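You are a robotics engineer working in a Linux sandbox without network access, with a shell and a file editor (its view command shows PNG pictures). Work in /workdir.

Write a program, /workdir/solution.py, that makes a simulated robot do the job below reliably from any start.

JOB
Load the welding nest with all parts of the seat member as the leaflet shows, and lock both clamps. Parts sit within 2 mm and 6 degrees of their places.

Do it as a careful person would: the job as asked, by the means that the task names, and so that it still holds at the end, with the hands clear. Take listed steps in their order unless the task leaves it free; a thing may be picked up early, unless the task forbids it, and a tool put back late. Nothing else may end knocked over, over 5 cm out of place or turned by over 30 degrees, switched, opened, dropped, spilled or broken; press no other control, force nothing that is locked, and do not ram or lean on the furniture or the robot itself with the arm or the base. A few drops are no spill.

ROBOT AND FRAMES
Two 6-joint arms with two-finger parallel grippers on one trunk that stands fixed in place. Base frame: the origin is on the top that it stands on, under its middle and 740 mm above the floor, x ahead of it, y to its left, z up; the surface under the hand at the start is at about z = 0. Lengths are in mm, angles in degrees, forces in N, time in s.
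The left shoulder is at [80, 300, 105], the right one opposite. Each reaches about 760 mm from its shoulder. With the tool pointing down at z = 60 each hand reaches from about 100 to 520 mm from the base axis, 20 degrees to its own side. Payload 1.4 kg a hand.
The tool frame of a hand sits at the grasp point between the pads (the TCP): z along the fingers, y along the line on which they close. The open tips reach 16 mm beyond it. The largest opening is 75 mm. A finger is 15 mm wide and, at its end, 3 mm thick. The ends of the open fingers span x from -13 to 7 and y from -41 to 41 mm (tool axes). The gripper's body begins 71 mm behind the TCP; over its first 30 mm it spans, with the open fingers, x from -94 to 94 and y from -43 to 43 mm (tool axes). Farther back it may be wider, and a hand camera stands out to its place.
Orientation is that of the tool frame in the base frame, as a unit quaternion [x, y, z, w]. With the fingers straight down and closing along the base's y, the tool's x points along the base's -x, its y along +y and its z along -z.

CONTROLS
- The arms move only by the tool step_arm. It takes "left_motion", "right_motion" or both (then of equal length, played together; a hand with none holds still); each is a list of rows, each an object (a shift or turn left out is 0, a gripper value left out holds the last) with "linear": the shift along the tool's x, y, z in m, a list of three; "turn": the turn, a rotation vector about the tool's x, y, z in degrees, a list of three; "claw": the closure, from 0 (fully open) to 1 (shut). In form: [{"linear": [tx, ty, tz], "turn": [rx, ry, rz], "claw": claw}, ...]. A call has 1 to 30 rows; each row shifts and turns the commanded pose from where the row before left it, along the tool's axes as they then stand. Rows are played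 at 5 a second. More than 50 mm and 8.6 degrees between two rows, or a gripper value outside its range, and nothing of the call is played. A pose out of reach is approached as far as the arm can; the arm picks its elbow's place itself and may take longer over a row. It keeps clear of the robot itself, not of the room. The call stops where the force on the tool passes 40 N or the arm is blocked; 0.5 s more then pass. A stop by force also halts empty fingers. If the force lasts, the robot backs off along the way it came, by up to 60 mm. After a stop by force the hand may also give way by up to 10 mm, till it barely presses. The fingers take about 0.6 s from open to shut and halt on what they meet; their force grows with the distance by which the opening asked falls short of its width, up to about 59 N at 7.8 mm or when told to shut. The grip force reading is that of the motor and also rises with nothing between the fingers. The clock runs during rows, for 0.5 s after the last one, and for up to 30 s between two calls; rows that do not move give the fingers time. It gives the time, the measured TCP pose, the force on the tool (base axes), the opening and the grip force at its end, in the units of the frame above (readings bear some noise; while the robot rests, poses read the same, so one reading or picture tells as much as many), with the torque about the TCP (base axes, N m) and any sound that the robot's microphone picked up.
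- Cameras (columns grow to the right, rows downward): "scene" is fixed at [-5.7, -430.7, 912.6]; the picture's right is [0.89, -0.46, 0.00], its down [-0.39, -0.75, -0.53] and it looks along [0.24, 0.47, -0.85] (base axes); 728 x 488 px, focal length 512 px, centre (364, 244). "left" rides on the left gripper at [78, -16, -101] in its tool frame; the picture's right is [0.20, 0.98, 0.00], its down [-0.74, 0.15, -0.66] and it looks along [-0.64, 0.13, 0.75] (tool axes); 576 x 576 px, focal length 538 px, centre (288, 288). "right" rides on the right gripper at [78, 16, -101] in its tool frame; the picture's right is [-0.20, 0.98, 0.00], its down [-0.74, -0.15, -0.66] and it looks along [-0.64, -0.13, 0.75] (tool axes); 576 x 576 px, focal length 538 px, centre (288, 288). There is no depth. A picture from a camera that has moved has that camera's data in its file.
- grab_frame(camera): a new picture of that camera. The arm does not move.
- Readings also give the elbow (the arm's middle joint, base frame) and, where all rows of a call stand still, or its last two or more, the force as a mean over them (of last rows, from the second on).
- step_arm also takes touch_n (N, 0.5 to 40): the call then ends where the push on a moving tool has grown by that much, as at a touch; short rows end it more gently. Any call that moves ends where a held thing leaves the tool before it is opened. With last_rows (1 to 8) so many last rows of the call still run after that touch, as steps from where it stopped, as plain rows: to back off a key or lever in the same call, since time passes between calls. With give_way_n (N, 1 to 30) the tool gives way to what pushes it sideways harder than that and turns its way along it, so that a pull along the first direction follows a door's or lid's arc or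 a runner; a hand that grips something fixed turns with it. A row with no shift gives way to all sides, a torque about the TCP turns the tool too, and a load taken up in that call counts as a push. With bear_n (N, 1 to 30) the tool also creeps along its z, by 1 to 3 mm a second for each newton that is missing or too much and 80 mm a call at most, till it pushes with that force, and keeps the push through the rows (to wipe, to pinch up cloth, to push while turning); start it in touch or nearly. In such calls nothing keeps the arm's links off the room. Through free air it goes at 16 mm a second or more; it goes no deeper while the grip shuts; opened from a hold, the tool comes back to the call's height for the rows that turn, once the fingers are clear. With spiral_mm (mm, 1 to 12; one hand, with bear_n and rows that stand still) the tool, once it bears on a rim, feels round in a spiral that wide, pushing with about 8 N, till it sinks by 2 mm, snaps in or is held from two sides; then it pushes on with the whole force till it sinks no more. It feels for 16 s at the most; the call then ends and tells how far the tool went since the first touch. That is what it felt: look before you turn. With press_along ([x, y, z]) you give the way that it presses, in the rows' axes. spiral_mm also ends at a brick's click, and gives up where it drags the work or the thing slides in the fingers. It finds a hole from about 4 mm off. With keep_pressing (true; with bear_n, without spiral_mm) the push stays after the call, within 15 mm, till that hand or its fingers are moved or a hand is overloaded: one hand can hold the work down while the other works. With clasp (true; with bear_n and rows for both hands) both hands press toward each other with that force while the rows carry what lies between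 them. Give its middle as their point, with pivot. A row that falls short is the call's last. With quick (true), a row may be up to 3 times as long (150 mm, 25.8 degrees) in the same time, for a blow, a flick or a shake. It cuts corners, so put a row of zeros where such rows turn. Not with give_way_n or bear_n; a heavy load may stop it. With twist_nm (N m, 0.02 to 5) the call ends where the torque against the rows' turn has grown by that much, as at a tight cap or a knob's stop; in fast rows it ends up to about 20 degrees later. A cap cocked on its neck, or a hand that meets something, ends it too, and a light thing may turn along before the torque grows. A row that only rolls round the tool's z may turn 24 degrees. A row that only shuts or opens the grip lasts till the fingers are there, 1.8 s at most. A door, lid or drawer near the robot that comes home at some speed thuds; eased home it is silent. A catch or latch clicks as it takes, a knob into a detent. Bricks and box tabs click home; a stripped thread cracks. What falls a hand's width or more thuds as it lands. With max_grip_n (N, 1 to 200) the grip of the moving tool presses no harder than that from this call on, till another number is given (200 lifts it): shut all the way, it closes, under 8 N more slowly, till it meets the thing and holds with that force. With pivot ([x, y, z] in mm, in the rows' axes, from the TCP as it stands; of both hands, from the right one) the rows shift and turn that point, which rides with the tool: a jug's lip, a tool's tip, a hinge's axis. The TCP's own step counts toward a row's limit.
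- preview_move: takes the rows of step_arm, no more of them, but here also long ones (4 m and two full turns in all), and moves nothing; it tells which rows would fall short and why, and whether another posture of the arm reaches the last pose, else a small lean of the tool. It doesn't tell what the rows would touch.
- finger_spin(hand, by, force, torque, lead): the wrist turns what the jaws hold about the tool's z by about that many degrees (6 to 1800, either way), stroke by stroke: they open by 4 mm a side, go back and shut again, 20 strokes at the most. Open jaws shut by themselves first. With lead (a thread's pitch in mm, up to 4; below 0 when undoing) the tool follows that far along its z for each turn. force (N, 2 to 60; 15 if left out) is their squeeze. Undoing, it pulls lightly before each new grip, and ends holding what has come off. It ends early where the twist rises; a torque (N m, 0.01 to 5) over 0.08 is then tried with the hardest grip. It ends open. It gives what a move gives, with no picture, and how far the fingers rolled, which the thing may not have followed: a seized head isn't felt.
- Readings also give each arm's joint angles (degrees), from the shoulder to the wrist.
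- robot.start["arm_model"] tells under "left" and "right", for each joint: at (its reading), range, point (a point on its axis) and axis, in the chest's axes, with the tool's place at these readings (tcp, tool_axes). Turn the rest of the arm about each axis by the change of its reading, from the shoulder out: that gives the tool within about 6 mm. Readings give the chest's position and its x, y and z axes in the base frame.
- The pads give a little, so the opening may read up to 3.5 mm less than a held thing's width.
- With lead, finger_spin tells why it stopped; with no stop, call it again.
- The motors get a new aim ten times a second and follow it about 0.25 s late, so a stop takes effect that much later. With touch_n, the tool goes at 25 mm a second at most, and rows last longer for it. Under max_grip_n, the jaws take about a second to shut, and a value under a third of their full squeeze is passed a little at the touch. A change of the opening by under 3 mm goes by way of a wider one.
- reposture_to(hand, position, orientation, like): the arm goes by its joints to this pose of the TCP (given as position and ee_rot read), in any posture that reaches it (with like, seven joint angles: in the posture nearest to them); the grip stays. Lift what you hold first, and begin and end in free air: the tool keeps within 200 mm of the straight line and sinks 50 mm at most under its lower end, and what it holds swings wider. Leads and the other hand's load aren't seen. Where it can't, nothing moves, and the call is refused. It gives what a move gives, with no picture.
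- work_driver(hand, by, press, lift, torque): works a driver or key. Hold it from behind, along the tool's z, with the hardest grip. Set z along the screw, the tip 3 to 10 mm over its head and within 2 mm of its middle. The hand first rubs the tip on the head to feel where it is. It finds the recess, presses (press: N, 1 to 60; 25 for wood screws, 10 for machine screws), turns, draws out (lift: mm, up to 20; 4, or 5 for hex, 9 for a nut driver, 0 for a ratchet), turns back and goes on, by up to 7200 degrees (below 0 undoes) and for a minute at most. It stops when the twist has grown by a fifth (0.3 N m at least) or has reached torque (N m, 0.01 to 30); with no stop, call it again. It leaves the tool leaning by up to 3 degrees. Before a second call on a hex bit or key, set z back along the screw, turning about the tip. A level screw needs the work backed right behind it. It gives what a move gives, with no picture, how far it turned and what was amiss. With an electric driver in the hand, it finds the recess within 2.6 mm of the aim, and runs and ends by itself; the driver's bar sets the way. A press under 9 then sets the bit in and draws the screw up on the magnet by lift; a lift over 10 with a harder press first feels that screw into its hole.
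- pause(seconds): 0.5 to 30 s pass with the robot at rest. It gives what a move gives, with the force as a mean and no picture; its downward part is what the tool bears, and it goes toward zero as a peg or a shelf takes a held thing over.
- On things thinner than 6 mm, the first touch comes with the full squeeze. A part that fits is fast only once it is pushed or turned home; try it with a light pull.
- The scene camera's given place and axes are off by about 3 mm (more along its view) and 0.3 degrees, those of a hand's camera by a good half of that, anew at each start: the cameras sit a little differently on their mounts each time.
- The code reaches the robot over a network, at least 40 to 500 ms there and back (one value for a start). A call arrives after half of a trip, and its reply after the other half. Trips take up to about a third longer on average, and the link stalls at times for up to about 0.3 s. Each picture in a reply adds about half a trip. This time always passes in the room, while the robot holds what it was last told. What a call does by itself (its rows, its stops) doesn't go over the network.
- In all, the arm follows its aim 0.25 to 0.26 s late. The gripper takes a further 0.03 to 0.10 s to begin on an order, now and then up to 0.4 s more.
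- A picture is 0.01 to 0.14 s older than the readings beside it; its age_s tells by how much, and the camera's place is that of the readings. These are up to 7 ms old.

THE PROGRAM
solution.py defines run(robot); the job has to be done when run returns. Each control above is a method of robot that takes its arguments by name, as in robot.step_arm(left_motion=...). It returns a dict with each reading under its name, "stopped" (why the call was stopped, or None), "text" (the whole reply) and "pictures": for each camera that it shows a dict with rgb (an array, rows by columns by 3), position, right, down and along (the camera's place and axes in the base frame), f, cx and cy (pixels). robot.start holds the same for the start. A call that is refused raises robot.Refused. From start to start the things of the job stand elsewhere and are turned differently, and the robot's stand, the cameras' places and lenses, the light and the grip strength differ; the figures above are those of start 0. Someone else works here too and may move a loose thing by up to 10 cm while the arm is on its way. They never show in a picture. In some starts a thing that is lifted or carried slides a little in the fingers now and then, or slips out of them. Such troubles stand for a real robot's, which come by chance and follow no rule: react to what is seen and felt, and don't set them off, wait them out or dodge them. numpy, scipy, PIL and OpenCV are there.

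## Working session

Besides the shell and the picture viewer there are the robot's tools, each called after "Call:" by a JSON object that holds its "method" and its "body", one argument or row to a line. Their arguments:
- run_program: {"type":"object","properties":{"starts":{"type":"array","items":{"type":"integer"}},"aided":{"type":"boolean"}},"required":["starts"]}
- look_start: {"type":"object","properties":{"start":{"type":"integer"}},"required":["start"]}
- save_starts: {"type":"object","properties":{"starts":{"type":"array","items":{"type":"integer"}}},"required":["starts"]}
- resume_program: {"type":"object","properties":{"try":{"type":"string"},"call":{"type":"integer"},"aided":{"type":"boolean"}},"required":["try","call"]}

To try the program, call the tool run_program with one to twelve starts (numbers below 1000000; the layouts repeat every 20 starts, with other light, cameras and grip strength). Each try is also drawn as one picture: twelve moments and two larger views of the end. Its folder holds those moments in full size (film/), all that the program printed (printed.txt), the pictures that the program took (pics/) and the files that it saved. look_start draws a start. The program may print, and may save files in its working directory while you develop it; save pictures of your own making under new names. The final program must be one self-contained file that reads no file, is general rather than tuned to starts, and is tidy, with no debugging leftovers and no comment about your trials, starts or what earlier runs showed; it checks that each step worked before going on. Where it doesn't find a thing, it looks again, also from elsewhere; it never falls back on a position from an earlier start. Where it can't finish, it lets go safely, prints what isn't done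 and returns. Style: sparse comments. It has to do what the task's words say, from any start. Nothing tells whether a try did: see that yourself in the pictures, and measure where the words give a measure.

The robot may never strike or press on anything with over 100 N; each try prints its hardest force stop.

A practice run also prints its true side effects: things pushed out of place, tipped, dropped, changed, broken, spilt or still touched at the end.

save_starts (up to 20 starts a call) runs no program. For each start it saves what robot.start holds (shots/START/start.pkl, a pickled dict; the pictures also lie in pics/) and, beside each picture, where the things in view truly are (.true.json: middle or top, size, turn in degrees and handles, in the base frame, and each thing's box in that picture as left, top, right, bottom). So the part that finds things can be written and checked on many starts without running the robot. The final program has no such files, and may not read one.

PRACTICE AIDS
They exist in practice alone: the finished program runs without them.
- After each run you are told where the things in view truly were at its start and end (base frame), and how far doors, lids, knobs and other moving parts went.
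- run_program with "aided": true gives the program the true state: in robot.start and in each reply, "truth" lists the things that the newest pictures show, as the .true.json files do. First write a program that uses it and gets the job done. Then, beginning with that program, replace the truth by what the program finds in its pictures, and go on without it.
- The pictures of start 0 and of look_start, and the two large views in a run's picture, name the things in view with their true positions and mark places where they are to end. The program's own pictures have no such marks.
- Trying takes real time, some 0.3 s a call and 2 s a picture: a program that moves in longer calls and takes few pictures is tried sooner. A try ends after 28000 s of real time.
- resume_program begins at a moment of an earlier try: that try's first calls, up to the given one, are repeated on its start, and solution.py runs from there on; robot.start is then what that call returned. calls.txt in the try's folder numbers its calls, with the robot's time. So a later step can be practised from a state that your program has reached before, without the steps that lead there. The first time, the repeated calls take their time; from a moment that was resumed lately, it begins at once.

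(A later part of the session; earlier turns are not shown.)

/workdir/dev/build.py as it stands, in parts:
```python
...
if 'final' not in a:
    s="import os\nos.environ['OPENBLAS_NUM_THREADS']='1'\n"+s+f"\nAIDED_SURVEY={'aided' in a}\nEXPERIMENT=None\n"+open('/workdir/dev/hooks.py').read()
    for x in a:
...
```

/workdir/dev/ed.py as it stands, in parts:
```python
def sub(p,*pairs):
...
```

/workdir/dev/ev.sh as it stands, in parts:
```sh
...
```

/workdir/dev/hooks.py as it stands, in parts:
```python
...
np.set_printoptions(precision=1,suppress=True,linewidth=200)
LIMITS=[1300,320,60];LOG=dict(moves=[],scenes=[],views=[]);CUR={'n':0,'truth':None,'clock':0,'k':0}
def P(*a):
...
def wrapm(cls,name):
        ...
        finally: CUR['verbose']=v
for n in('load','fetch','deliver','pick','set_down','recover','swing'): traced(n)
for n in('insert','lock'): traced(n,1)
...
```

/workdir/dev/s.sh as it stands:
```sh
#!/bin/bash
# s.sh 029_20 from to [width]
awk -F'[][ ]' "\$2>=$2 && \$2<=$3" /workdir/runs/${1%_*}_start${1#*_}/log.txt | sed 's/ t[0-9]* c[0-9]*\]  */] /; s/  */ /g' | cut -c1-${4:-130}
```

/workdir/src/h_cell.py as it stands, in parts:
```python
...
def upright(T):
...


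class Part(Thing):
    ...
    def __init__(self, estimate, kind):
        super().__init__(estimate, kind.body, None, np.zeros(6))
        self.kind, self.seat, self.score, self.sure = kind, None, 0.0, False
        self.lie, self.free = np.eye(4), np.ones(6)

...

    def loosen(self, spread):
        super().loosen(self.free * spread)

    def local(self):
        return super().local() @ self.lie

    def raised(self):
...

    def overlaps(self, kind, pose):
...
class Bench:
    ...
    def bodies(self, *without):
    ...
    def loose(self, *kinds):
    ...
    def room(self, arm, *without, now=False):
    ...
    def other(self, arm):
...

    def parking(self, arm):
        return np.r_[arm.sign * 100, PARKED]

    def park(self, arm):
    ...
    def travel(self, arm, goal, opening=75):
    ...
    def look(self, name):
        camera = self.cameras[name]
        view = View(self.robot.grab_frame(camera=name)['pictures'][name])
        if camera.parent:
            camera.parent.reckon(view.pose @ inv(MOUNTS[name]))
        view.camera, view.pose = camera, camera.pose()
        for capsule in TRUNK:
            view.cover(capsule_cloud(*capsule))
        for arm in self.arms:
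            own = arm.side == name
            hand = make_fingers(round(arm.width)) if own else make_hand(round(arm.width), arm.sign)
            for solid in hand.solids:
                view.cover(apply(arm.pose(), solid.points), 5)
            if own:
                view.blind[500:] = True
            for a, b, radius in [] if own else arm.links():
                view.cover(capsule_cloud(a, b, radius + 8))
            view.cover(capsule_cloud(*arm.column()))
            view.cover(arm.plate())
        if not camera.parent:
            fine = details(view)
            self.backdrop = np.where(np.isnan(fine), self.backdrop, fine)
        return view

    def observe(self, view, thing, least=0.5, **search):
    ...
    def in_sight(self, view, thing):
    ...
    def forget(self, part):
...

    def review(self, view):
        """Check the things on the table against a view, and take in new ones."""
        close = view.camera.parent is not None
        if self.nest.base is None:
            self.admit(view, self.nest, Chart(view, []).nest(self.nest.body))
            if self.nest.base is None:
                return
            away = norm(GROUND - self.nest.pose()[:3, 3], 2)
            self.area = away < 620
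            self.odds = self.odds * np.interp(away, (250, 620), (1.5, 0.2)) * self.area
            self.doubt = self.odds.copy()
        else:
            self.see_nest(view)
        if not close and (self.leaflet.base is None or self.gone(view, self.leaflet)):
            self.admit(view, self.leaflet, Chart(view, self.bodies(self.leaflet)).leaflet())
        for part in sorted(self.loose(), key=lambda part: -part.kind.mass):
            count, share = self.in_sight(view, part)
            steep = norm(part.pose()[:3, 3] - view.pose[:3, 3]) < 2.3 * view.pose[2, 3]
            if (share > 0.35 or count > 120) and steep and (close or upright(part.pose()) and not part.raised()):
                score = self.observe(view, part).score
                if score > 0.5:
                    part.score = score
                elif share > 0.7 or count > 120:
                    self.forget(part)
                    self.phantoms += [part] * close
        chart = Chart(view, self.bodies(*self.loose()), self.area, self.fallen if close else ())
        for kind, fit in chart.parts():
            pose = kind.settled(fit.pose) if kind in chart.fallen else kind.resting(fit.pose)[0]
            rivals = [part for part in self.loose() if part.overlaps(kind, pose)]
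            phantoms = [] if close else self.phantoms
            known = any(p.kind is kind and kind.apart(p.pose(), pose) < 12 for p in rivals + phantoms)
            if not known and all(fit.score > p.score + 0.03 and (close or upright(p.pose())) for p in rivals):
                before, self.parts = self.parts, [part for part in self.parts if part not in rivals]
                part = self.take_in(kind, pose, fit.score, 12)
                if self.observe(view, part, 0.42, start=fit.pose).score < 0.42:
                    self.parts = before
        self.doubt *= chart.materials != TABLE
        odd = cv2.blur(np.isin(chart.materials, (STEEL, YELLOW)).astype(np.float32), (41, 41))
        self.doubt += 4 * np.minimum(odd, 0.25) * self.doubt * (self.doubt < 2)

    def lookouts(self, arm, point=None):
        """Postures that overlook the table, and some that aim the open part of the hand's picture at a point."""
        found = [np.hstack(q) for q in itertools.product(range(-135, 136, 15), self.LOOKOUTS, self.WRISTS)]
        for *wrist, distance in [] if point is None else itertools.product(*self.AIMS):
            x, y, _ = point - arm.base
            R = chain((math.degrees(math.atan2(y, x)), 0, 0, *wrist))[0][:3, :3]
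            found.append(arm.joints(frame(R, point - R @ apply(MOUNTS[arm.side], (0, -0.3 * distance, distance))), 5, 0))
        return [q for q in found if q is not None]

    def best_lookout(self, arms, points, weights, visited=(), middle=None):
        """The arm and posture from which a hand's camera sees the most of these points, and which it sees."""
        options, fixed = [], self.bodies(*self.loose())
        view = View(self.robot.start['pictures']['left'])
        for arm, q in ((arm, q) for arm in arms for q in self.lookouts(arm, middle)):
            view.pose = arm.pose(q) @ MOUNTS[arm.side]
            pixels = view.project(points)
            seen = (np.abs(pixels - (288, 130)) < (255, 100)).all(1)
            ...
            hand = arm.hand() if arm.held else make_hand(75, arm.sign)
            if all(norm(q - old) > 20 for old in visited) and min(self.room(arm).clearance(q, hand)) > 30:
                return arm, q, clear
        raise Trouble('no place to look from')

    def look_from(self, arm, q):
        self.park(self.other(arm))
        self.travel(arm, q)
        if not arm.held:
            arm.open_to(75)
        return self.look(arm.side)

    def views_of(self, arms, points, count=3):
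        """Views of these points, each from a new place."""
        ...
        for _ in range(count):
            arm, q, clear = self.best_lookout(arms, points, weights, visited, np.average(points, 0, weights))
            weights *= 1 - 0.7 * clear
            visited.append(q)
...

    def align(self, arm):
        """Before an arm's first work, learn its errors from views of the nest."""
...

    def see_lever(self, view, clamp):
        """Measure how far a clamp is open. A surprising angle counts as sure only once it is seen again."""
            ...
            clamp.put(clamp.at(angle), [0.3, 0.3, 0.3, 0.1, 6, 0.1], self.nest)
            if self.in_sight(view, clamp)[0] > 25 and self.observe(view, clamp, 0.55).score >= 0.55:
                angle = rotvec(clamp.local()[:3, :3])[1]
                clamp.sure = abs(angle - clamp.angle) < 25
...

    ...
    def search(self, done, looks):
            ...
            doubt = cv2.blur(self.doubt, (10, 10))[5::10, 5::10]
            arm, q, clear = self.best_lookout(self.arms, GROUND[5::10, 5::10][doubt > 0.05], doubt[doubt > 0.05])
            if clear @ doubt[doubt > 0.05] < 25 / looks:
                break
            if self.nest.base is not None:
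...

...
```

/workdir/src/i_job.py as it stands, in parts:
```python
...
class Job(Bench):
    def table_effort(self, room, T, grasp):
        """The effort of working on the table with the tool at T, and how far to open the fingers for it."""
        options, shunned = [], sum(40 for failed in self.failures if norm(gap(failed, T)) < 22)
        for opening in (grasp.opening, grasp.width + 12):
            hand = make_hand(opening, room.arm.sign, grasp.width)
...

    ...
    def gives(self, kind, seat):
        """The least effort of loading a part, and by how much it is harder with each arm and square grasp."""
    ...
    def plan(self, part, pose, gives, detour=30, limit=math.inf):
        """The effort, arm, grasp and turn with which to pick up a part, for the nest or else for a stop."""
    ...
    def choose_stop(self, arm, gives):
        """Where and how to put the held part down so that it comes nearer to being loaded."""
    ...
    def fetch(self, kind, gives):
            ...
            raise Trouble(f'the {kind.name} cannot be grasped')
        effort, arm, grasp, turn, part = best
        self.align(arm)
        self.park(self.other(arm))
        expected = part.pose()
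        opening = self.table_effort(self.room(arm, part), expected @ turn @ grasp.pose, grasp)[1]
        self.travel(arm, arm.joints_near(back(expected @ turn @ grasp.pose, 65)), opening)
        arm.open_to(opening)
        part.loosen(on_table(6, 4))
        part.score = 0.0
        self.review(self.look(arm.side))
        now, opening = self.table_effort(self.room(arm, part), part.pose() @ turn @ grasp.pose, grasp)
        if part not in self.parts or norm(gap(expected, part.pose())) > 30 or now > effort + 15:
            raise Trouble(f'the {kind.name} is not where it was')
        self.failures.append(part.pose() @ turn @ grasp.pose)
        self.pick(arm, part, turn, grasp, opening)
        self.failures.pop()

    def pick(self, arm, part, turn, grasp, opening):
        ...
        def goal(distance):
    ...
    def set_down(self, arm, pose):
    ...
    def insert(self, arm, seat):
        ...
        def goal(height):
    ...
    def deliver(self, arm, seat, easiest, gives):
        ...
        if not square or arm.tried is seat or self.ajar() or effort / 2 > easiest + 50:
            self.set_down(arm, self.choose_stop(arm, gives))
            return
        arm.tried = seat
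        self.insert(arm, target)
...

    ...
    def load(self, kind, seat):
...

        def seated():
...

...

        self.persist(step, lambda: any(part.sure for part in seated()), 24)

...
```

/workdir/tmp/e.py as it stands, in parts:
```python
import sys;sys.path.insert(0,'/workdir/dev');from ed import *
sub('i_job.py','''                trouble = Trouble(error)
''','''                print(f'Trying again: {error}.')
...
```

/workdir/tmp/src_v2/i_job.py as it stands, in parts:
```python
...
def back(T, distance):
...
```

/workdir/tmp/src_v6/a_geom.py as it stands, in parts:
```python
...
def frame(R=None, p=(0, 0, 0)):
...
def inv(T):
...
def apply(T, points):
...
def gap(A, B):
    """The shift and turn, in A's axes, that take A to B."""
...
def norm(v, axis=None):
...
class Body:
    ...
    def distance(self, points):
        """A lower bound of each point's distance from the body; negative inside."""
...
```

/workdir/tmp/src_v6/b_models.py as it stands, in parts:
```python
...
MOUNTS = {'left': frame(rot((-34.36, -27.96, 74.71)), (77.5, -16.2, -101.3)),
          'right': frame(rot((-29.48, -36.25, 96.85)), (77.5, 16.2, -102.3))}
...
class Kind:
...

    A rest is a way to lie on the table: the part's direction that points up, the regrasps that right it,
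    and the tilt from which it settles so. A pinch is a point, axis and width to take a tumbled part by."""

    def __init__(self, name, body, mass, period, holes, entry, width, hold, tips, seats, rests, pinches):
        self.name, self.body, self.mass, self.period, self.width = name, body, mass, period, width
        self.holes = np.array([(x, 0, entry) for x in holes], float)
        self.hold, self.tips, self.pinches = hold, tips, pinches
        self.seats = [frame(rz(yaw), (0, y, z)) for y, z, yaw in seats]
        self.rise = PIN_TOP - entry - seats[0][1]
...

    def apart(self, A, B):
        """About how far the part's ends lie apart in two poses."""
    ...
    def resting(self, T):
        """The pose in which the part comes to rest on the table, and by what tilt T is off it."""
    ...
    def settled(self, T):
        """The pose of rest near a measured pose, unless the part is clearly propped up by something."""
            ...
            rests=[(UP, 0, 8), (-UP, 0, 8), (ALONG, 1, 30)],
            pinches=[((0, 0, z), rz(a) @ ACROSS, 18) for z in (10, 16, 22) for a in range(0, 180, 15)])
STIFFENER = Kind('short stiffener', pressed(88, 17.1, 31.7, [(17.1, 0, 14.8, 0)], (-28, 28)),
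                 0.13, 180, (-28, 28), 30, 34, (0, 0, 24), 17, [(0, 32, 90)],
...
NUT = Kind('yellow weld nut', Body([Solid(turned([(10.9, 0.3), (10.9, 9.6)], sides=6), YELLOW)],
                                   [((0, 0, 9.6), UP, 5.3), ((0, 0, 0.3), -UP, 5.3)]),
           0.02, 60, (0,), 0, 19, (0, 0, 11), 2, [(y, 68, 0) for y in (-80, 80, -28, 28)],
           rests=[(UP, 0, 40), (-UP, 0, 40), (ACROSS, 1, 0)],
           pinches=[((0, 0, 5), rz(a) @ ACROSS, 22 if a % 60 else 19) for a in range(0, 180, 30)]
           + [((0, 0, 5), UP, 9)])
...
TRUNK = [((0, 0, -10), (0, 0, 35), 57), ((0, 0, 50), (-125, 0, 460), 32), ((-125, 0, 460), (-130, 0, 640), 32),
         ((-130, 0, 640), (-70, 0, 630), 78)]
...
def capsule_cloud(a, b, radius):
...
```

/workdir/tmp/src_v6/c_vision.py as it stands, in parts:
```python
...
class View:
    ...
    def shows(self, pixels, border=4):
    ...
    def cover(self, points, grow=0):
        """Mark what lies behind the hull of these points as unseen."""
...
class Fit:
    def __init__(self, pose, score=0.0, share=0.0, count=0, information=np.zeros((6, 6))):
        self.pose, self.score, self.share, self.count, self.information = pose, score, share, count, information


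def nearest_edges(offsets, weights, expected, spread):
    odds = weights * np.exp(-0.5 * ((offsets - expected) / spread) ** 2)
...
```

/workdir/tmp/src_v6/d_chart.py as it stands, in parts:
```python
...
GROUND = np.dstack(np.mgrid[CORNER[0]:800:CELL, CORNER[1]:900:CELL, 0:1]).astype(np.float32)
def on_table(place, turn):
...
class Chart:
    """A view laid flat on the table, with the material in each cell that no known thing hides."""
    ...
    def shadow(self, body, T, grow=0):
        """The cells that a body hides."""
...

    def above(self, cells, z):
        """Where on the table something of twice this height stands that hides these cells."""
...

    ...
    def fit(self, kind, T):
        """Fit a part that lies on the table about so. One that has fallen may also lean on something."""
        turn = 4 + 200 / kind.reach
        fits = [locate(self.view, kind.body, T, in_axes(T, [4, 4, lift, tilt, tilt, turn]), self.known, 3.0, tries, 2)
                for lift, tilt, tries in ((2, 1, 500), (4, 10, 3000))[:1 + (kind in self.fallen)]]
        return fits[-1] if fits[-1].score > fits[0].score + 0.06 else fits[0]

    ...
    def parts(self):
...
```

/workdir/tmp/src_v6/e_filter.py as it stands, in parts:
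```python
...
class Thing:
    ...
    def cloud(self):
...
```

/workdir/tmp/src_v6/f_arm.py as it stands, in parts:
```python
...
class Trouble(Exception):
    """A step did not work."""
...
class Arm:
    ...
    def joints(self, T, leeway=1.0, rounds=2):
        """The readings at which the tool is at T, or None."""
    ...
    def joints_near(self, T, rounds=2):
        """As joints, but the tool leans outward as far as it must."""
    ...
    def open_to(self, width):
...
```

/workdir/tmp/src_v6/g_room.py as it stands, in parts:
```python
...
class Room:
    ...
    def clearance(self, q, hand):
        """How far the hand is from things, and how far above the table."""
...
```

```bash
cd /workdir; python3 - <<'E'
import sys;sys.path.insert(0,'/workdir/dev')
from ed import *
sub('b_models.py','''    and the tilt from which it settles so. A pinch is a point, axis and width to take a tumbled part by."""

    def __init__(self, name, body, mass, period, holes, entry, width, hold, tips, seats, rests, pinches):
''','''    and the tilt from which it settles so. A pinch is a point, axis and width to take a tumbled part by.
    Faint is the lowest score of a fit that still counts as seeing the part where it is expected."""

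    def __init__(self, name, body, mass, period, holes, entry, width, hold, tips, seats, rests, pinches, faint=0.5):
''','''        self.hold, self.tips, self.pinches = hold, tips, pinches
''','''        self.hold, self.tips, self.pinches, self.faint = hold, tips, pinches, faint
''','''for z in (10, 16, 22) for a in range(0, 180, 15)])
''','''for z in (10, 16, 22) for a in range(0, 180, 15)], faint=0.42)
''')
sub('c_vision.py','''pose, score, share, count, information

''','''pose, score, share, count, information
        self.weight = (score - 0.4) * count

''')
sub('d_chart.py','''        """Fit a part that lies on the table about so. One that has fallen may also lean on something."""
        turn = 4 + 200 / kind.reach
''','''        """Fit a part that lies on the table about so. One that has fallen may also lean on something near it."""
        turn = 4 + 200 / kind.reach
        gaps = (body.distance(apply(inv(pose) @ T, kind.body.cloud)).min() for body, pose in self.known)
        leans = kind in self.fallen and min(gaps) < 10
''','''[:1 + (kind in self.fallen)]]''','''[:1 + leans]]''',
'''    def above(self, cells, z):''','''    def coincide(self, *bodies):
        """Whether two placed bodies claim the same patch."""
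        first, second = (self.shadow(*body) for body in bodies)
        return (first & second).sum() > 0.6 * min(first.sum(), second.sum())

    def above(self, cells, z):''')
sub('h_cell.py','''        for capsule in TRUNK:
            view.cover(capsule_cloud(*capsule))
''','''        for a, b, radius in TRUNK:
            view.cover(capsule_cloud(a, b, radius + 10))
''','''self.kind, self.seat, self.score, self.sure = kind, None, 0.0, False
''','''self.kind, self.seat, self.score, self.sure, self.inspected = kind, None, 0.0, False, False
''','''        for part in sorted(self.loose(), key=lambda part: -part.kind.mass):
            count, share = self.in_sight(view, part)
            steep = norm(part.pose()[:3, 3] - view.pose[:3, 3]) < 2.3 * view.pose[2, 3]
            if (share > 0.35 or count > 120) and steep and (close or upright(part.pose()) and not part.raised()):
                score = self.observe(view, part).score
                if score > 0.5:
                    part.score = score
                elif share > 0.7 or count > 120:
                    self.forget(part)
                    self.phantoms += [part] * close
        chart = Chart(view, self.bodies(*self.loose()), self.area, self.fallen if close else ())
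        for kind, fit in chart.parts():
            pose = kind.settled(fit.pose) if kind in chart.fallen else kind.resting(fit.pose)[0]
            rivals = [part for part in self.loose() if part.overlaps(kind, pose)]
            phantoms = [] if close else self.phantoms
            known = any(p.kind is kind and kind.apart(p.pose(), pose) < 12 for p in rivals + phantoms)
            if not known and all(fit.score > p.score + 0.03 and (close or upright(p.pose())) for p in rivals):
''','''        seen = self.check_parts(view, close)
        chart = Chart(view, self.bodies(*self.loose()), self.area, self.fallen if close else ())
        for kind, fit in chart.parts():
            pose = kind.settled(fit.pose) if kind in chart.fallen else kind.resting(fit.pose)[0]
            rivals = [p for p in self.loose() if p.kind.material == kind.material and (
                p.overlaps(kind, pose) or p in seen and chart.coincide((p.body, p.pose()), (kind.body, fit.pose)))]
            phantoms = [] if close else self.phantoms
            known = any(p.kind is kind and kind.apart(p.pose(), pose) < 12 for p in rivals + phantoms)
            better = all(fit.weight > 1.5 * seen[p] if p in seen else fit.score > p.score + 0.03 for p in rivals)
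            if not known and better and (close or all(upright(p.pose()) for p in rivals)):
''','''    def review(self, view):
''','''    def check_parts(self, view, close):
        """Forget the loose parts that a view should show but does not. Gives the weights of those it shows."""
        seen = {}
        for part in sorted(self.loose(), key=lambda part: -part.kind.mass):
            count, share = self.in_sight(view, part)
            steep = norm(part.pose()[:3, 3] - view.pose[:3, 3]) < 2.3 * view.pose[2, 3]
            if (share > 0.35 or count > 120) and steep and (close or upright(part.pose()) and not part.raised()):
                faint = 0.5 if upright(part.pose()) else part.kind.faint
                fit = self.observe(view, part, faint)
                if fit.score > faint:
                    part.score, seen[part] = fit.score, fit.weight
                elif share > 0.7 or count > 120:
                    self.forget(part)
                    self.phantoms += [part] * close
        return seen

    def review(self, view):
''','''            if all(norm(q - old) > 20 for old in visited) and min(self.room(arm).clearance(q, hand)) > 30:
''','''            fresh = all(norm(q - old) > 20 for old in visited) and not self.failed(arm.pose(q))
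            if fresh and min(self.room(arm).clearance(q, hand)) > 30:
''','''        self.park(self.other(arm))
        self.travel(arm, q)
''','''        self.park(self.other(arm))
        self.failures.append(arm.pose(q))
        self.travel(arm, q)
        self.failures.pop()
''','''    def parking(self, arm):''','''    def failed(self, T):
        """How often a step went wrong that had about this tool pose for its goal."""
        return sum(norm(gap(failure, T)) < 22 for failure in self.failures)

    def parking(self, arm):''',
'''            if self.in_sight(view, clamp)[0] > 25 and self.observe(view, clamp, 0.55).score >= 0.55:
''','''            count, share = self.in_sight(view, clamp)
            if count > 25 and (share > 0.35 or angle == clamp.angle) and self.observe(view, clamp, 0.55).score >= 0.55:
''','''    def see_lever(self, view, clamp):''','''    def inspect(self, arm, part):
        """Measure a part from where it is in plain view, as it may be hidden from the hand that takes it."""
        part.distrust()
        for view in self.views_of([arm], part.cloud()):
            self.review(view)
            if part.score or part not in self.parts:
                part.inspected = True
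                return
        self.forget(part)

    def see_lever(self, view, clamp):''',
'''    def local(self):
        return super().local() @ self.lie
''','''    def local(self):
        return super().local() @ self.lie
''','''    def loosen(self, spread):
        super().loosen(self.free * spread)
''','''    def distrust(self):
        """It may have been moved, so it has to be seen again."""
        self.loosen(self.free * on_table(6, 4))
        self.score = 0.0
''')
sub('i_job.py','''        options, shunned = [], sum(40 for failed in self.failures if norm(gap(failed, T)) < 22)
''','''        options, shunned = [], 40 * self.failed(T)
''','''            score = self.observe(view, part).score
            part.score = score if share > 0.6 or count > 120 else max(score, part.score)
        if part.score < 0.52:
''','''            score = self.observe(view, part, part.kind.faint).score
            part.score = score if share > 0.6 or count > 120 else max(score, part.score)
        if part.score < part.kind.faint:
''','''        effort, arm, grasp, turn, part = best
        self.align(arm)
        self.park(self.other(arm))
        expected = part.pose()
        opening = self.table_effort(self.room(arm, part), expected @ turn @ grasp.pose, grasp)[1]
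        self.travel(arm, arm.joints_near(back(expected @ turn @ grasp.pose, 65)), opening)
        arm.open_to(opening)
        part.loosen(on_table(6, 4))
        part.score = 0.0
        self.review(self.look(arm.side))
        now, opening = self.table_effort(self.room(arm, part), part.pose() @ turn @ grasp.pose, grasp)
        if part not in self.parts or norm(gap(expected, part.pose())) > 30 or now > effort + 15:
            raise Trouble(f'the {kind.name} is not where it was')
        self.failures.append(part.pose() @ turn @ grasp.pose)
        self.pick(arm, part, turn, grasp, opening)
        self.failures.pop()
''','''        self.go_for(*best)

    def go_for(self, planned, arm, grasp, turn, part):
        """Go to a part and pick it up, unless a closer look calls for another plan."""
        self.align(arm)
        expected = part.pose()
        effort, opening = self.table_effort(self.room(arm, part), expected @ turn @ grasp.pose, grasp)
        if effort > 15 and not part.inspected:
            self.inspect(arm, part)
            return
        self.park(self.other(arm))
        self.travel(arm, arm.joints_near(back(expected @ turn @ grasp.pose, 65)), opening)
        arm.open_to(opening)
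        if not part.inspected:
            part.distrust()
        self.review(self.look(arm.side))
        if part not in self.parts or norm(gap(expected, part.pose())) > 30:
            raise Trouble(f'the {part.kind.name} is not where it was')
        effort, opening = self.table_effort(self.room(arm, part), part.pose() @ turn @ grasp.pose, grasp)
        if effort < planned + 15:
            part.inspected = False
            self.failures.append(part.pose() @ turn @ grasp.pose)
            self.pick(arm, part, turn, grasp, opening)
            self.failures.pop()
''','for part in seated()), 24)','for part in seated()), 36)')
E
grep -n "loosen" src/*.py; python3 dev/build.py; awk 'length>120{print FILENAME": "FNR}' src/*.py
```

```text
src/e_filter.py:56:    def loosen(self, spread):
src/h_cell.py:26:        self.loosen(self.free * on_table(6, 4))
2345 lines
src/h_cell.py: 246
```

```bash
cd /workdir; python3 - <<'E'
import sys;sys.path.insert(0,'/workdir/dev')
from ed import *
sub('h_cell.py','''            if part.score or part not in self.parts:
                part.inspected = True
                return
        self.forget(part)
''','''            if part.score or part not in self.parts:
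                break
        part.inspected = True
''','''            found.append(arm.joints(frame(R, point - R @ apply(MOUNTS[arm.side], (0, -0.3 * distance, distance))), 5, 0))
''','''            ahead = apply(MOUNTS[arm.side], (0, -0.3 * distance, distance))
            found.append(arm.joints(frame(R, point - R @ ahead), 5, 0))
''','''    def lookouts(self, arm, point=None):''','''    def lookouts(self, arm, point):''',
'''        for *wrist, distance in [] if point is None else itertools.product(*self.AIMS):
            x, y, _ = point - arm.base
''','''        x, y, _ = point - arm.base
        for *wrist, distance in itertools.product(*self.AIMS):
''','''weights, visited=(), middle=None):''','''weights, middle, visited=()):''',
'''weights, visited, np.average(points, 0, weights))''','''weights, np.average(points, 0, weights), visited)''',
'''            arm, q, clear = self.best_lookout(self.arms, GROUND[5::10, 5::10][doubt > 0.05], doubt[doubt > 0.05])
            if clear @ doubt[doubt > 0.05] < 25 / looks:
''','''            points, weights = GROUND[5::10, 5::10][doubt > 0.05], doubt[doubt > 0.05]
            peak = GROUND.reshape(-1, 3)[cv2.blur(self.doubt, (40, 40)).argmax()]
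            arm, q, clear = self.best_lookout(self.arms, points, weights, peak)
            if clear @ weights < 25 / looks:
''')
E
sed -i "s/for n in('load','fetch','deliver','pick','set_down','recover','swing')/for n in('load','fetch','deliver','pick','set_down','recover','swing','inspect','rummage')/; s/LIMITS=\[1300,320,60\]/LIMITS=[1800,480,110]/" dev/hooks.py; python3 dev/build.py
```

```text
2347 lines
```

Call:
{"method": "run_program", "body": {
  "starts": [524,948,666,383,807,1658]
}}

```text
start 524: the program ran to its end; ended at 1268 s after 624 calls; force stops 0; side effects: none; picture: runs/035_start524/film.png
truly, at the start (base frame, mm): narrow channel middle [101.0, 558.0, 9.0], turned -118.0 degrees; short stiffener middle [502.0, 430.0, 16.0], turned 37.0 degrees; flanged pressing middle [354.0, 659.0, 18.0], turned -96.0 degrees; crush tube middle [415.0, 109.0, 16.0], turned 109.0 degrees; seat bracket middle [332.0, 19.0, 15.0], turned -68.0 degrees; seat bracket middle [56.0, 112.0, 15.0], turned -41.0 degrees; yellow weld nut middle [166.0, 266.0, 5.0], turned -58.0 degrees; yellow weld nut middle [463.0, 261.0, 5.0], turned -64.0 degrees; yellow weld nut middle [431.0, -112.0, 5.0], turned -47.0 degrees; orange nest clamp middle [417.0, 246.0, 107.0], turned to 97.2 degrees (shut -3.0, open 98.0); red nest clamp middle [417.0, 354.0, 106.0], turned to 98.0 degrees (shut -3.0, open 98.0); leaflet middle [716.0, 309.0, 133.0], turned -90.0 degrees
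truly, at the end (base frame, mm): flanged pressing middle [315.0, 300.0, 48.0], turned 90.0 degrees; seat bracket middle [315.0, 242.0, 82.0], turned -89.0 degrees; seat bracket middle [315.0, 358.0, 82.0], turned 90.0 degrees; yellow weld nut middle [315.0, 380.0, 74.0], turned -61.0 degrees; yellow weld nut middle [315.0, 328.0, 74.0], turned -59.0 degrees; red nest clamp middle [369.0, 354.0, 121.0], turned to -0.2 degrees (shut -3.0, open 98.0)
truly, parts that move: orange nest clamp turns from -3 (shut) to 98 (open) degrees: 97.2 at the start, -0.2 to 97.2 on the way, -0.2 at the end; red nest clamp turns from -3 (shut) to 98 (open) degrees: 98 at the start, -0.2 to 98 on the way, -0.2 at the end
All parts are loaded and both clamps are locked.

start 948: the program ran to its end; ended at 1381 s after 653 calls; force stops 0; side effects: none; picture: runs/035_start948/film.png
truly, at the start (base frame, mm): narrow channel middle [129.0, 553.0, 9.0], turned 56.0 degrees; short stiffener middle [503.0, 535.0, 16.0], turned -96.0 degrees; flanged pressing middle [361.0, 573.0, 18.0], turned 92.0 degrees; crush tube middle [457.0, 258.0, 16.0], turned 82.0 degrees; seat bracket middle [512.0, 368.0, 15.0], turned -90.0 degrees; crush tube middle [431.0, 86.0, 16.0], turned 142.0 degrees; seat bracket middle [278.0, -141.0, 15.0], turned -29.0 degrees; yellow weld nut middle [331.0, 149.0, 5.0], turned -2.0 degrees; yellow weld nut middle [327.0, 73.0, 5.0], turned 129.0 degrees; yellow weld nut middle [495.0, 125.0, 5.0], turned -178.0 degrees; yellow weld nut middle [374.0, 24.0, 5.0], turned -175.0 degrees; red nest clamp middle [417.0, 354.0, 106.0], turned to 98.0 degrees (shut -3.0, open 98.0); orange nest clamp middle [417.0, 246.0, 107.0], turned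 to 97.0 degrees (shut -3.0, open 98.0)
truly, at the end (base frame, mm): narrow channel middle [315.0, 300.0, 39.0], turned -90.0 degrees; flanged pressing middle [315.0, 300.0, 48.0], turned -90.0 degrees; seat bracket middle [315.0, 358.0, 82.0], turned 90.0 degrees; seat bracket middle [315.0, 242.0, 82.0], turned -90.0 degrees; yellow weld nut middle [315.0, 328.0, 74.0], turned 180.0 degrees; yellow weld nut middle [315.0, 220.0, 74.0], turned -1.0 degrees; yellow weld nut middle [315.0, 380.0, 74.0], turned -121.0 degrees; yellow weld nut middle [315.0, 272.0, 74.0], turned 120.0 degrees; red nest clamp middle [369.0, 354.0, 121.0], turned to -0.2 degrees (shut -3.0, open 98.0); long copper arm middle [185.0, -878.0, 20.0], turned -90.0 degrees
truly, parts that move: red nest clamp turns from -3 (shut) to 98 (open) degrees: 98 at the start, -0.2 to 98 on the way, -0.2 at the end; orange nest clamp turns from -3 (shut) to 98 (open) degrees: 97 at the start, -0.2 to 97.1 on the way, -0.2 at the end
All parts are loaded and both clamps are locked.

start 666: the program ran to its end; ended at 1146 s after 607 calls; force stops 0; side effects: none; picture: runs/035_start666/film.png
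truly, at the start (base frame, mm): narrow channel middle [168.0, 532.0, 9.0], turned -8.0 degrees; short stiffener middle [539.0, 410.0, 16.0], turned -74.0 degrees; flanged pressing middle [392.0, 519.0, 18.0], turned 66.0 degrees; crush tube middle [177.0, 242.0, 16.0], turned -97.0 degrees; seat bracket middle [220.0, -96.0, 15.0], turned -178.0 degrees; crush tube middle [444.0, 5.0, 16.0], turned 114.0 degrees; seat bracket middle [143.0, -187.0, 15.0], turned 73.0 degrees; yellow weld nut middle [216.0, 67.0, 5.0], turned -178.0 degrees; yellow weld nut middle [293.0, -184.0, 5.0], turned 2.0 degrees; yellow weld nut middle [472.0, 184.0, 5.0], turned 146.0 degrees; yellow weld nut middle [324.0, 19.0, 5.0], turned -92.0 degrees; red nest clamp middle [417.0, 254.0, 106.0], turned to 98.0 degrees (shut -3.0, open 98.0); orange nest clamp middle [417.0, 146.0, 106.0], turned to 98.0 degrees (shut -3.0, open 98.0)
truly, at the end (base frame, mm): narrow channel middle [315.0, 200.0, 39.0], turned -90.0 degrees; flanged pressing middle [315.0, 200.0, 48.0], turned -90.0 degrees; seat bracket middle [315.0, 142.0, 82.0], turned -90.0 degrees; seat bracket middle [315.0, 258.0, 82.0], turned 90.0 degrees; yellow weld nut middle [315.0, 172.0, 74.0], turned -120.0 degrees; yellow weld nut middle [315.0, 120.0, 74.0], turned 0.0 degrees; yellow weld nut middle [315.0, 228.0, 74.0], turned 180.0 degrees; yellow weld nut middle [315.0, 280.0, 74.0], turned -60.0 degrees
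truly, parts that move: red nest clamp turns from -3 (shut) to 98 (open) degrees: 98 at the start, -0.2 to 98 on the way, -0.2 at the end; orange nest clamp turns from -3 (shut) to 98 (open) degrees: 98 at the start, -0.2 to 98 on the way, -0.2 at the end
All parts are loaded and both clamps are locked.

start 383: the program ran to its end; ended at 1177 s after 634 calls; force stops 0; side effects: none; picture: runs/035_start383/film.png
truly, at the start (base frame, mm): narrow channel middle [119.0, 505.0, 9.0], turned 138.0 degrees; short stiffener middle [523.0, 389.0, 16.0], turned -62.0 degrees; flanged pressing middle [426.0, 583.0, 18.0], turned -88.0 degrees; crush tube middle [202.0, 234.0, 16.0], turned 44.0 degrees; seat bracket middle [214.0, -10.0, 15.0], turned 92.0 degrees; crush tube middle [449.0, 305.0, 16.0], turned 179.0 degrees; seat bracket middle [218.0, -126.0, 15.0], turned 75.0 degrees; yellow weld nut middle [558.0, 154.0, 5.0], turned -177.0 degrees; yellow weld nut middle [406.0, 57.0, 5.0], turned -39.0 degrees; orange nest clamp middle [417.0, 246.0, 106.0], turned to 98.0 degrees (shut -3.0, open 98.0); red nest clamp middle [417.0, 354.0, 106.0], turned to 98.0 degrees (shut -3.0, open 98.0); leaflet middle [688.0, 389.0, 133.0], turned -91.0 degrees
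truly, at the end (base frame, mm): narrow channel middle [315.0, 300.0, 39.0], turned -90.0 degrees; flanged pressing middle [315.0, 300.0, 48.0], turned 90.0 degrees; seat bracket middle [315.0, 242.0, 82.0], turned -90.0 degrees; seat bracket middle [315.0, 358.0, 82.0], turned 90.0 degrees; yellow weld nut middle [315.0, 272.0, 74.0], turned -120.0 degrees; yellow weld nut middle [315.0, 220.0, 74.0], turned -59.0 degrees; yellow weld nut middle [315.0, 328.0, 74.0], turned -60.0 degrees; yellow weld nut middle [315.0, 380.0, 74.0], turned 1.0 degrees; long copper arm middle [185.0, -878.0, 20.0], turned -90.0 degrees
truly, parts that move: orange nest clamp turns from -3 (shut) to 98 (open) degrees: 98 at the start, -0.2 to 98 on the way, -0.2 at the end; red nest clamp turns from -3 (shut) to 98 (open) degrees: 98 at the start, -0.2 to 98 on the way, -0.2 at the end
Trying again: the crush tube is not where it was.
Trying again: a part slipped out.
All parts are loaded and both clamps are locked.

start 807: the program ran to its end; ended at 1059 s after 584 calls; force stops 0; side effects: none; picture: runs/035_start807/film.png
truly, at the start (base frame, mm): narrow channel middle [177.0, 18.0, 9.0], turned -88.0 degrees; short stiffener middle [455.0, 85.0, 16.0], turned -4.0 degrees; flanged pressing middle [358.0, 216.0, 18.0], turned 161.0 degrees; crush tube middle [455.0, -149.0, 16.0], turned 118.0 degrees; seat bracket middle [187.0, -199.0, 15.0], turned 69.0 degrees; crush tube middle [540.0, -225.0, 16.0], turned -79.0 degrees; seat bracket middle [354.0, -423.0, 15.0], turned -171.0 degrees; yellow weld nut middle [512.0, -383.0, 5.0], turned 39.0 degrees; yellow weld nut middle [84.0, -596.0, 5.0], turned 6.0 degrees; yellow weld nut middle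 [258.0, -373.0, 5.0], turned 68.0 degrees; yellow weld nut middle [212.0, -411.0, 5.0], turned -115.0 degrees; orange nest clamp middle [417.0, -254.0, 106.0], turned to 98.0 degrees (shut -3.0, open 98.0); red nest clamp middle [417.0, -146.0, 106.0], turned to 98.0 degrees (shut -3.0, open 98.0); notebook middle [730.0, 350.0, 7.0], turned -98.0 degrees; leaflet middle [700.0, -252.0, 133.0], turned -86.0 degrees
truly, at the end (base frame, mm): narrow channel middle [315.0, -200.0, 39.0], turned -90.0 degrees; flanged pressing middle [315.0, -200.0, 48.0], turned 90.0 degrees; crush tube middle [315.0, -120.0, 48.0], turned 67.0 degrees; seat bracket middle [315.0, -142.0, 82.0], turned 90.0 degrees; seat bracket middle [315.0, -258.0, 82.0], turned -90.0 degrees; yellow weld nut middle [315.0, -172.0, 74.0], turned -60.0 degrees; yellow weld nut middle [315.0, -228.0, 74.0], turned -120.0 degrees
truly, parts that move: orange nest clamp turns from -3 (shut) to 98 (open) degrees: 98 at the start, -0.2 to 98 on the way, -0.2 at the end; red nest clamp turns from -3 (shut) to 98 (open) degrees: 98 at the start, -0.2 to 98 on the way, -0.2 at the end
Trying again: the crush tube is not where it was.
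All parts are loaded and both clamps are locked.

start 1658: the program ran to its end; ended at 1211 s after 569 calls; force stops 0; side effects: none; picture: runs/035_start1658/film.png
truly, at the start (base frame, mm): narrow channel middle [145.0, -50.0, 9.0], turned 102.0 degrees; short stiffener middle [410.0, 2.0, 16.0], turned 45.0 degrees; flanged pressing middle [446.0, 168.0, 18.0], turned 172.0 degrees; crush tube middle [452.0, -151.0, 16.0], turned 48.0 degrees; seat bracket middle [499.0, -271.0, 15.0], turned 55.0 degrees; crush tube middle [482.0, -384.0, 16.0], turned 83.0 degrees; seat bracket middle [193.0, -573.0, 15.0], turned -88.0 degrees; yellow weld nut middle [259.0, -468.0, 5.0], turned -56.0 degrees; yellow weld nut middle [342.0, -392.0, 5.0], turned 161.0 degrees; yellow weld nut middle [336.0, -563.0, 5.0], turned 6.0 degrees; yellow weld nut middle [147.0, -479.0, 5.0], turned -60.0 degrees; notebook middle [730.0, 350.0, 7.0], turned -98.0 degrees; orange nest clamp middle [417.0, -254.0, 106.0], turned to 98.0 degrees (shut -3.0, open 98.0); red nest clamp middle [417.0, -146.0, 106.0], turned to 98.0 degrees (shut -3.0, open 98.0)
truly, at the end (base frame, mm): narrow channel middle [315.0, -200.0, 39.0], turned 90.0 degrees; flanged pressing middle [315.0, -200.0, 48.0], turned -90.0 degrees; seat bracket middle [315.0, -142.0, 82.0], turned 90.0 degrees; seat bracket middle [315.0, -258.0, 82.0], turned -90.0 degrees; yellow weld nut middle [315.0, -120.0, 74.0], turned 61.0 degrees; yellow weld nut middle [315.0, -228.0, 74.0], turned -180.0 degrees
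truly, parts that move: orange nest clamp turns from -3 (shut) to 98 (open) degrees: 98 at the start, -0.2 to 98 on the way, -0.2 at the end; red nest clamp turns from -3 (shut) to 98 (open) degrees: 98 at the start, -0.2 to 98 on the way, -0.2 at the end
All parts are loaded and both clamps are locked.
```

```bash
cd /workdir; dev/ev.sh 035 150 14; for d in runs/035_*; do grep -c INSPECT $d/log.txt; grep "clamp .* clamp" $d/log.txt | awk '{print $7}' | sort | uniq -c | tr '\n' ' '; done
```

```text
== 035_start1658 [569 t1211 c193 pics 152 stops 2
[513 t1078 c184]   REPLY ["right hand out of reach, approached as far as the arm can: row 1 (row 1: the arm can't take that pose from this posture; sh
== 035_start383 [634 t1177 c236 pics 164 stops 0
[121 t209 c31]   TROUBLE in fetch : the crush tube is not where it was
[230 t488 c124]   TROUBLE in deliver : a part slipped out
[231 t489 c124]   REPLY ['stopped in row 3 (left hand): the held thing left the tool; the commanded pose is now the measured one']
== 035_start524 [624 t1268 c158 pics 160 stops 1
[438 t872 c117]   SLID nut [ 1.8  0.2 -1.7 -0.  -9.7 -0.7]
== 035_start666 [607 t1146 c161 pics 141 stops 0
== 035_start807 [584 t1059 c182 pics 149 stops 2
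[64 t126 c34]   TROUBLE in fetch : the crush tube is not where it was
== 035_start948 [653 t1381 c278 pics 192 stops 6
tol 1.2 n 48 calls 1.8 fail 1 bad 0; tol 0.8 n 29 calls 4.2 fail 6 bad 0; tol 0.9 n 69 calls 3.5 fail 0 bad 0; tol 2.0 n 69 calls 0.8 fail 0 bad 0; tol 1.5 n 77 calls 1.7 fail 1 bad 1; tol 2 n 27 calls 0.4 fail 0 bad 0; tol 2.5 n 88 calls 0.6 fail 1 bad 1; tol 3 n 27 calls 0.3 fail 0 bad 0; 
1
     15 True 1
      2 False      17 True 2
      3 False      16 True 1
     14 True 1
     15 True 3
     16 True 
```

```bash
cd /workdir; dev/s.sh 035_383 117 122 150 | grep -v "anchor"; dev/s.sh 035_807 60 65 150 | grep -v "anchor"; echo; grep "plan \|stop \|INSPECT\|LOAD" runs/035_start948/log.txt | sed 's/ t[0-9]* c[0-9]*\]  */] /; s/  */ /g' | cut -c1-150; dev/s.sh 035_1658 505 520 330 | grep -v "anchor\|see "; grep -h "settle" runs/035_*/log.txt | awk '{split($(NF-2),a,"/"); if(a[1]>2.5&&a[1]>a[2])print}'
```

```text
[117] see nut 0.00 n0 d [-34.5 -52.1 -65.3 -0.3 -1.4 -0.6] 
[117] review scene [1, 2, 1, 1, 2, 4] doubt 558
[117] plan tube [ 300.6 -179.5 0. 0. -0. 6.4] 4 left w18 square cost 3 at [-4. 0. 31.] z [ 4.1 0. -9.1] q [-62.6 49.5 -34.6 51.9 -3.6 3.9] give 3
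[121] see tube 0.02 n106 d [-2.6 2.8 -0.6 0.2 0.1 -0. ] 
[121] review left GONE tube(301,-180;0.00) [1, 1, 1, 1, 2, 4] doubt 728
[121] TROUBLE in fetch : the crush tube is not where it was
[121] RECOVER
[121] FETCH crush tube 
[122] review scene [1, 1, 1, 1, 2, 4] doubt 642
[60] review scene [1, 2, 1, 1, 2, 4] doubt 905
[60] plan tube [ 457.2 -150. -0. 0. -0. 0.2] 77 left w18 cost 23 at [ 5. 1. 37.] z [-6.9 -1.7 -7. ] q [-34. 70. -57.1 57.4 -42.7 -96.3] give 99
[60] plan tube [ 541.2 -226.3 -0. -0. 0. 6.6] 9 right w18 square cost 2 at [-2. 0. 31.] z [ 2.8 0. -9.6] q [ 9.4 45. -29.3 58.2 -4.4 16.7] give 5
[64] see tube 0.19 n84 d [ 29.6 -12.5 -3. 0.4 1.8 -0. ] 
[64] see tube 0.66 n91 d [ 0.5 -0.1 -9.2 -0.8 0.4 -0.2] 
[64] review right NEW tube(565,-160;0.66) GONE tube(541,-226;0.00) [1, 2, 1, 1, 2, 4] doubt 1144
[64] TROUBLE in fetch : the crush tube is not where it was
[64] RECOVER

[8] LOAD narrow channel 
[22] plan channel [125.2 545.4 0. 0. -0. 56.2] 4 left w44 square cost 2 at [-3. 0. 21.] z [ 2.8 0. -9.6] q [73.4 -4.2 42.1 36.6 -2.8 22. ] give 0
[57] LOAD crush tube 
[58] plan tube [426.9 79.4 -0. 0. -0. 3.6] 1 left w18 square cost 0 at [-1. 0. 31.] z [ 1.4 0. -9.9] q [-31.6 39.5 -18.9 60.6 2.9 0.4] give 0
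[92] LOAD crush tube 
[93] plan tube [452.6 251.8 -0. -0. -0. 5.5] 77 left w18 cost 16 at [ 7. 0. 39.] z [-6.9 0. -7.2] q [-29. 46.1 -12.3 73.8 43.1 69.2] give 99
[93] INSPECT left 
[105] plan tube [453.1 252.8 -0. -0. -0. 5.5] 72 left w18 cost 16 at [ 7. 0. 39.] z [-6.9 0. -7.2] q [-28.4 45.7 -11.2 72.7 43.7 69.9] give 99
[125] stop [438.8 501.9 1.3 0.2 -8. 120. ]
[134] plan tube [439.5 503.9 0. -0. -0. 119.9] 5 left w18 square cost 3 at [-4. 0. 31.] z [ 4.1 0. -9.1] q [29.6 27. 2.6 38.9 -9.7 32.7] give 3
[166] LOAD short stiffener 
[167] plan stiffener [498.7 527.3 -0. -0. -0. 84. ] 2 left w34 square cost 3 at [-5. 0. 34.] z [ 4.1 0. -9.1] q [ 23.5 47.5 -32.4 62. 23.1 -52.4] give
[199] LOAD flanged pressing 
[200] plan pressing [294.3 568.8 -0. 0. 0. 99.8] 73 left w50 cost 17 at [50. 0. 24.] z [-1.4 -2.4 -9.6] q [ 63.8 35.7 -7. 59.4 -13.9 -30. ] give 99
[200] INSPECT left 
[205] plan pressing [294.9 568.4 0. 0.1 -0.1 100. ] 2 left w50 square cost 0 at [ 0. 0. 28.] z [ 0. 0. -10.] q [ 52.7 29.7 -1.4 62.2 2.7 -41.6] give 0
[237] LOAD seat bracket 
[238] plan bracket [ 268.2 -148.2 0. -0. 0. -28.5] 6 left w36 square cost 3 at [44. 0. 21.] z [ 4.1 0. -9.1] q [-64.2 51.9 -36.9 54.2 15.9 -27.5] give
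[267] LOAD seat bracket 
[268] plan bracket [507.7 363.4 -0.2 -0. 0. -90.4] 46 left w2 cost 6 at [47. -1. 21.] z [ 0. 1.4 -9.9] q [ 1.4 45.6 -27. 62.5 1.9 7.4] give 99
[290] stop [200. 40. 0. 0. 0. 120.]
[299] plan bracket [202.1 39.4 0. 0. 0. 120.1] 2 left w36 square cost 0 at [47. 0. 20.] z [ 0. 0. -10.] q [-60.4 9.5 28.4 52.1 2.1 4.9] give 1
[328] LOAD yellow weld nut 
[329] plan nut [368.1 15.3 -0. 0. 0. 23.8] 2 left w19 square cost 3 at [ 4. 0. 19.] z [-4.1 0. -9.1] q [-57.6 30.8 6.9 48.4 26.2 104.7] give 0
[329] plan nut [321.3 64. -0. 0. -0. -33.9] 2 left w19 square cost 3 at [ 4. 0. 19.] z [-4.1 0. -9.1] q [-59.9 19.3 24.1 44.7 26.4 99.7] give 0
[344] plan nut [325.8 142.2 -0. -0. -0. 52.5] 56 left w22 cost 6 at [ 0. 0. 18.] z [ 0. 0. -10.] q [-36.2 19.4 16. 54.5 1.9 51.8] give 99
[344] plan nut [369.3 16.7 -0. 0. -0. 5.5] 3 left w19 square cost 3 at [ 4. 0. 19.] z [-4.1 0. -9.1] q [-27.2 33.7 1.8 52.9 -21.7 -87.5] give 0
[362] stop [ 200. 40. 0. 0. 0. -120.]
[372] plan nut [321.7 65. 0.1 0. -0. -49.7] 3 left w19 square cost 3 at [ 4. 0. 19.] z [-4.1 0. -9.1] q [-56.6 39.9 -7.7 72.7 21.2 56.3] give 0
[372] plan nut [ 199.9 40.4 -0. -0. 0. -119.8] 2 left w19 square cost 3 at [ 4. 0. 19.] z [-4.1 0. -9.1] q [-76.5 31.7 6.2 70. 18.5 46.5] give 0
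[391] stop [200. 20. 0. 0. 0. 60.]
[400] plan nut [200.7 21.2 0. -0. -0. 59.6] 2 left w19 square cost 3 at [ 4. 0. 19.] z [-4.1 0. -9.1] q [-42.2 7.1 39.8 37.9 -21.1 -97.4] give 0
[414] stop [ 200. 40. 0. 0. 0. -120.]
[424] plan nut [321.2 64.8 0.1 -0. -0. -50. ] 3 left w19 square cost 3 at [ 4. 0. 19.] z [-4.1 0. -9.1] q [-56.7 39.8 -7.5 72.5 21.3 56.6] give 0
[424] plan nut [ 200.5 40.7 0. -0. 0. -119.9] 2 left w19 square cost 3 at [ 4. 0. 19.] z [-4.1 0. -9.1] q [-76.3 31.7 6.3 69.9 18.5 46.8] give 0
[428] plan nut [321.1 64.7 0.1 -0. -0. -50. ] 3 left w19 square cost 3 at [ 4. 0. 19.] z [-4.1 0. -9.1] q [-56.6 39.9 -7.2 72. 21.4 56.6] give 0
[463] LOAD yellow weld nut 
[464] plan nut [ 203.1 42.5 -0. 0. 0. -119.5] 10 left w19 square cost 3 at [-4. 0. 19.] z [ 4.1 0. -9.1] q [-60.5 -3. 42.8 25.9 2.5 4.5] give 9
[464] plan nut [489.5 116.2 0. -0. -0. 6.7] 0 left w19 square cost 9 at [-6. 0. 19.] z [ 6.2 0. -7.9] q [-28.6 26.4 10.9 19.5 22.9 -23.8] give 0
[495] LOAD yellow weld nut 
[496] plan nut [ 203. 42.7 0. 0. 0. -119.7] 1 left w19 square cost 2 at [-2. 0. 19.] z [ 2.8 0. -9.6] q [-59.9 4.2 34. 35.7 1.7 5.3] give 0
[527] LOAD yellow weld nut 
[528] plan nut [324.9 141.7 -0. -0. -0. 52.5] 50 left w19 square cost 2 at [ 2. 0. 19.] z [-2.8 0. -9.6] q [-39. 34.6 -2. 71.8 10. 33.2] give 0
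[528] INSPECT left 
[534] plan nut [325.1 142.2 -0.1 -0. -0. 58.5] 50 left w22 cost 6 at [ 0. 0. 18.] z [ 0. 0. -10.] q [-36.7 17.8 17.9 54.1 1.4 60.7] give 99
[551] stop [220. 20. 0. 0. 0. 0.]
[559] plan nut [219. 19.2 -0. 0. -0. -0.7] 2 left w19 square cost 2 at [ 2. 0. 19.] z [-2.8 0. -9.6] q [-44. 9.7 33. 43.1 -14. -98.4] give 0
[506] clamp red clamp True 98.0 truth []
[507] settle 1.5/3 in 0
[509] settle 1.2/2 in 1
[510] width 11.8 8
[513] REPLY ["right hand out of reach, approached as far as the arm can: row 1 (row 1: the arm can't take that pose from this posture; short by 0.0 mm and 3.0 degrees)"]
[515] clamp red clamp True 46.1 truth []
[515] SWING red clamp 
[518] clamp red clamp True 46.0 truth []
[519] settle 2.8/3 in 0
[131 t291 c97]     settle 4.0/2.5 in 0
[133 t294 c97]     settle 2.6/1.5 in 0
```

```bash
cd /workdir; python3 - <<'E'
import sys;sys.path.insert(0,'/workdir/dev')
from ed import *
sub('i_job.py','''            self.set_down(arm, self.choose_stop(arm, gives))
            return
''','''            if (arm, arm.grasp) in gives:
                gives[arm, arm.grasp] += 10
            self.set_down(arm, self.choose_stop(arm, gives))
            return
''')
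E
grep -h -B1 -A1 "REPLY.*left the tool" runs/01[6-9]_*/log.txt runs/02[0-5]_*/log.txt runs/02[89]_*/log.txt runs/03[0-5]_*/log.txt | grep " at \[" | cut -c1-70
cp dev/x_drop.py dev/x_drop2.py; cat >> dev/x_drop2.py <<'E'
RATE=1/16
@wrapm(Job,'load')
def _(old,s,kind,seat):
    if kind is not NUT: old(s,kind,seat)
E
python3 dev/build.py dev/x_drop2.py
```

```text
[165 t383 c67]       at [ 444.6 -188.6  250.6] err [ 185.1 -220.5  106
[180 t320 c49]       at [246.2 -86.7 136.2] err [-64.4 118.8  -6.5] [-
[164 t371 c66]       at [ 428.1 -180.6  114.3] err [ 167.9 -213.6  -29
[303 t607 c85]       at [253.  133.6 163.9] err [ -59.5 -166.2   32.6]
[110 t224 c49]       at [291.1 218.2 152. ] err [-24.5  -3.7  10.2] [ 
2396 lines
```

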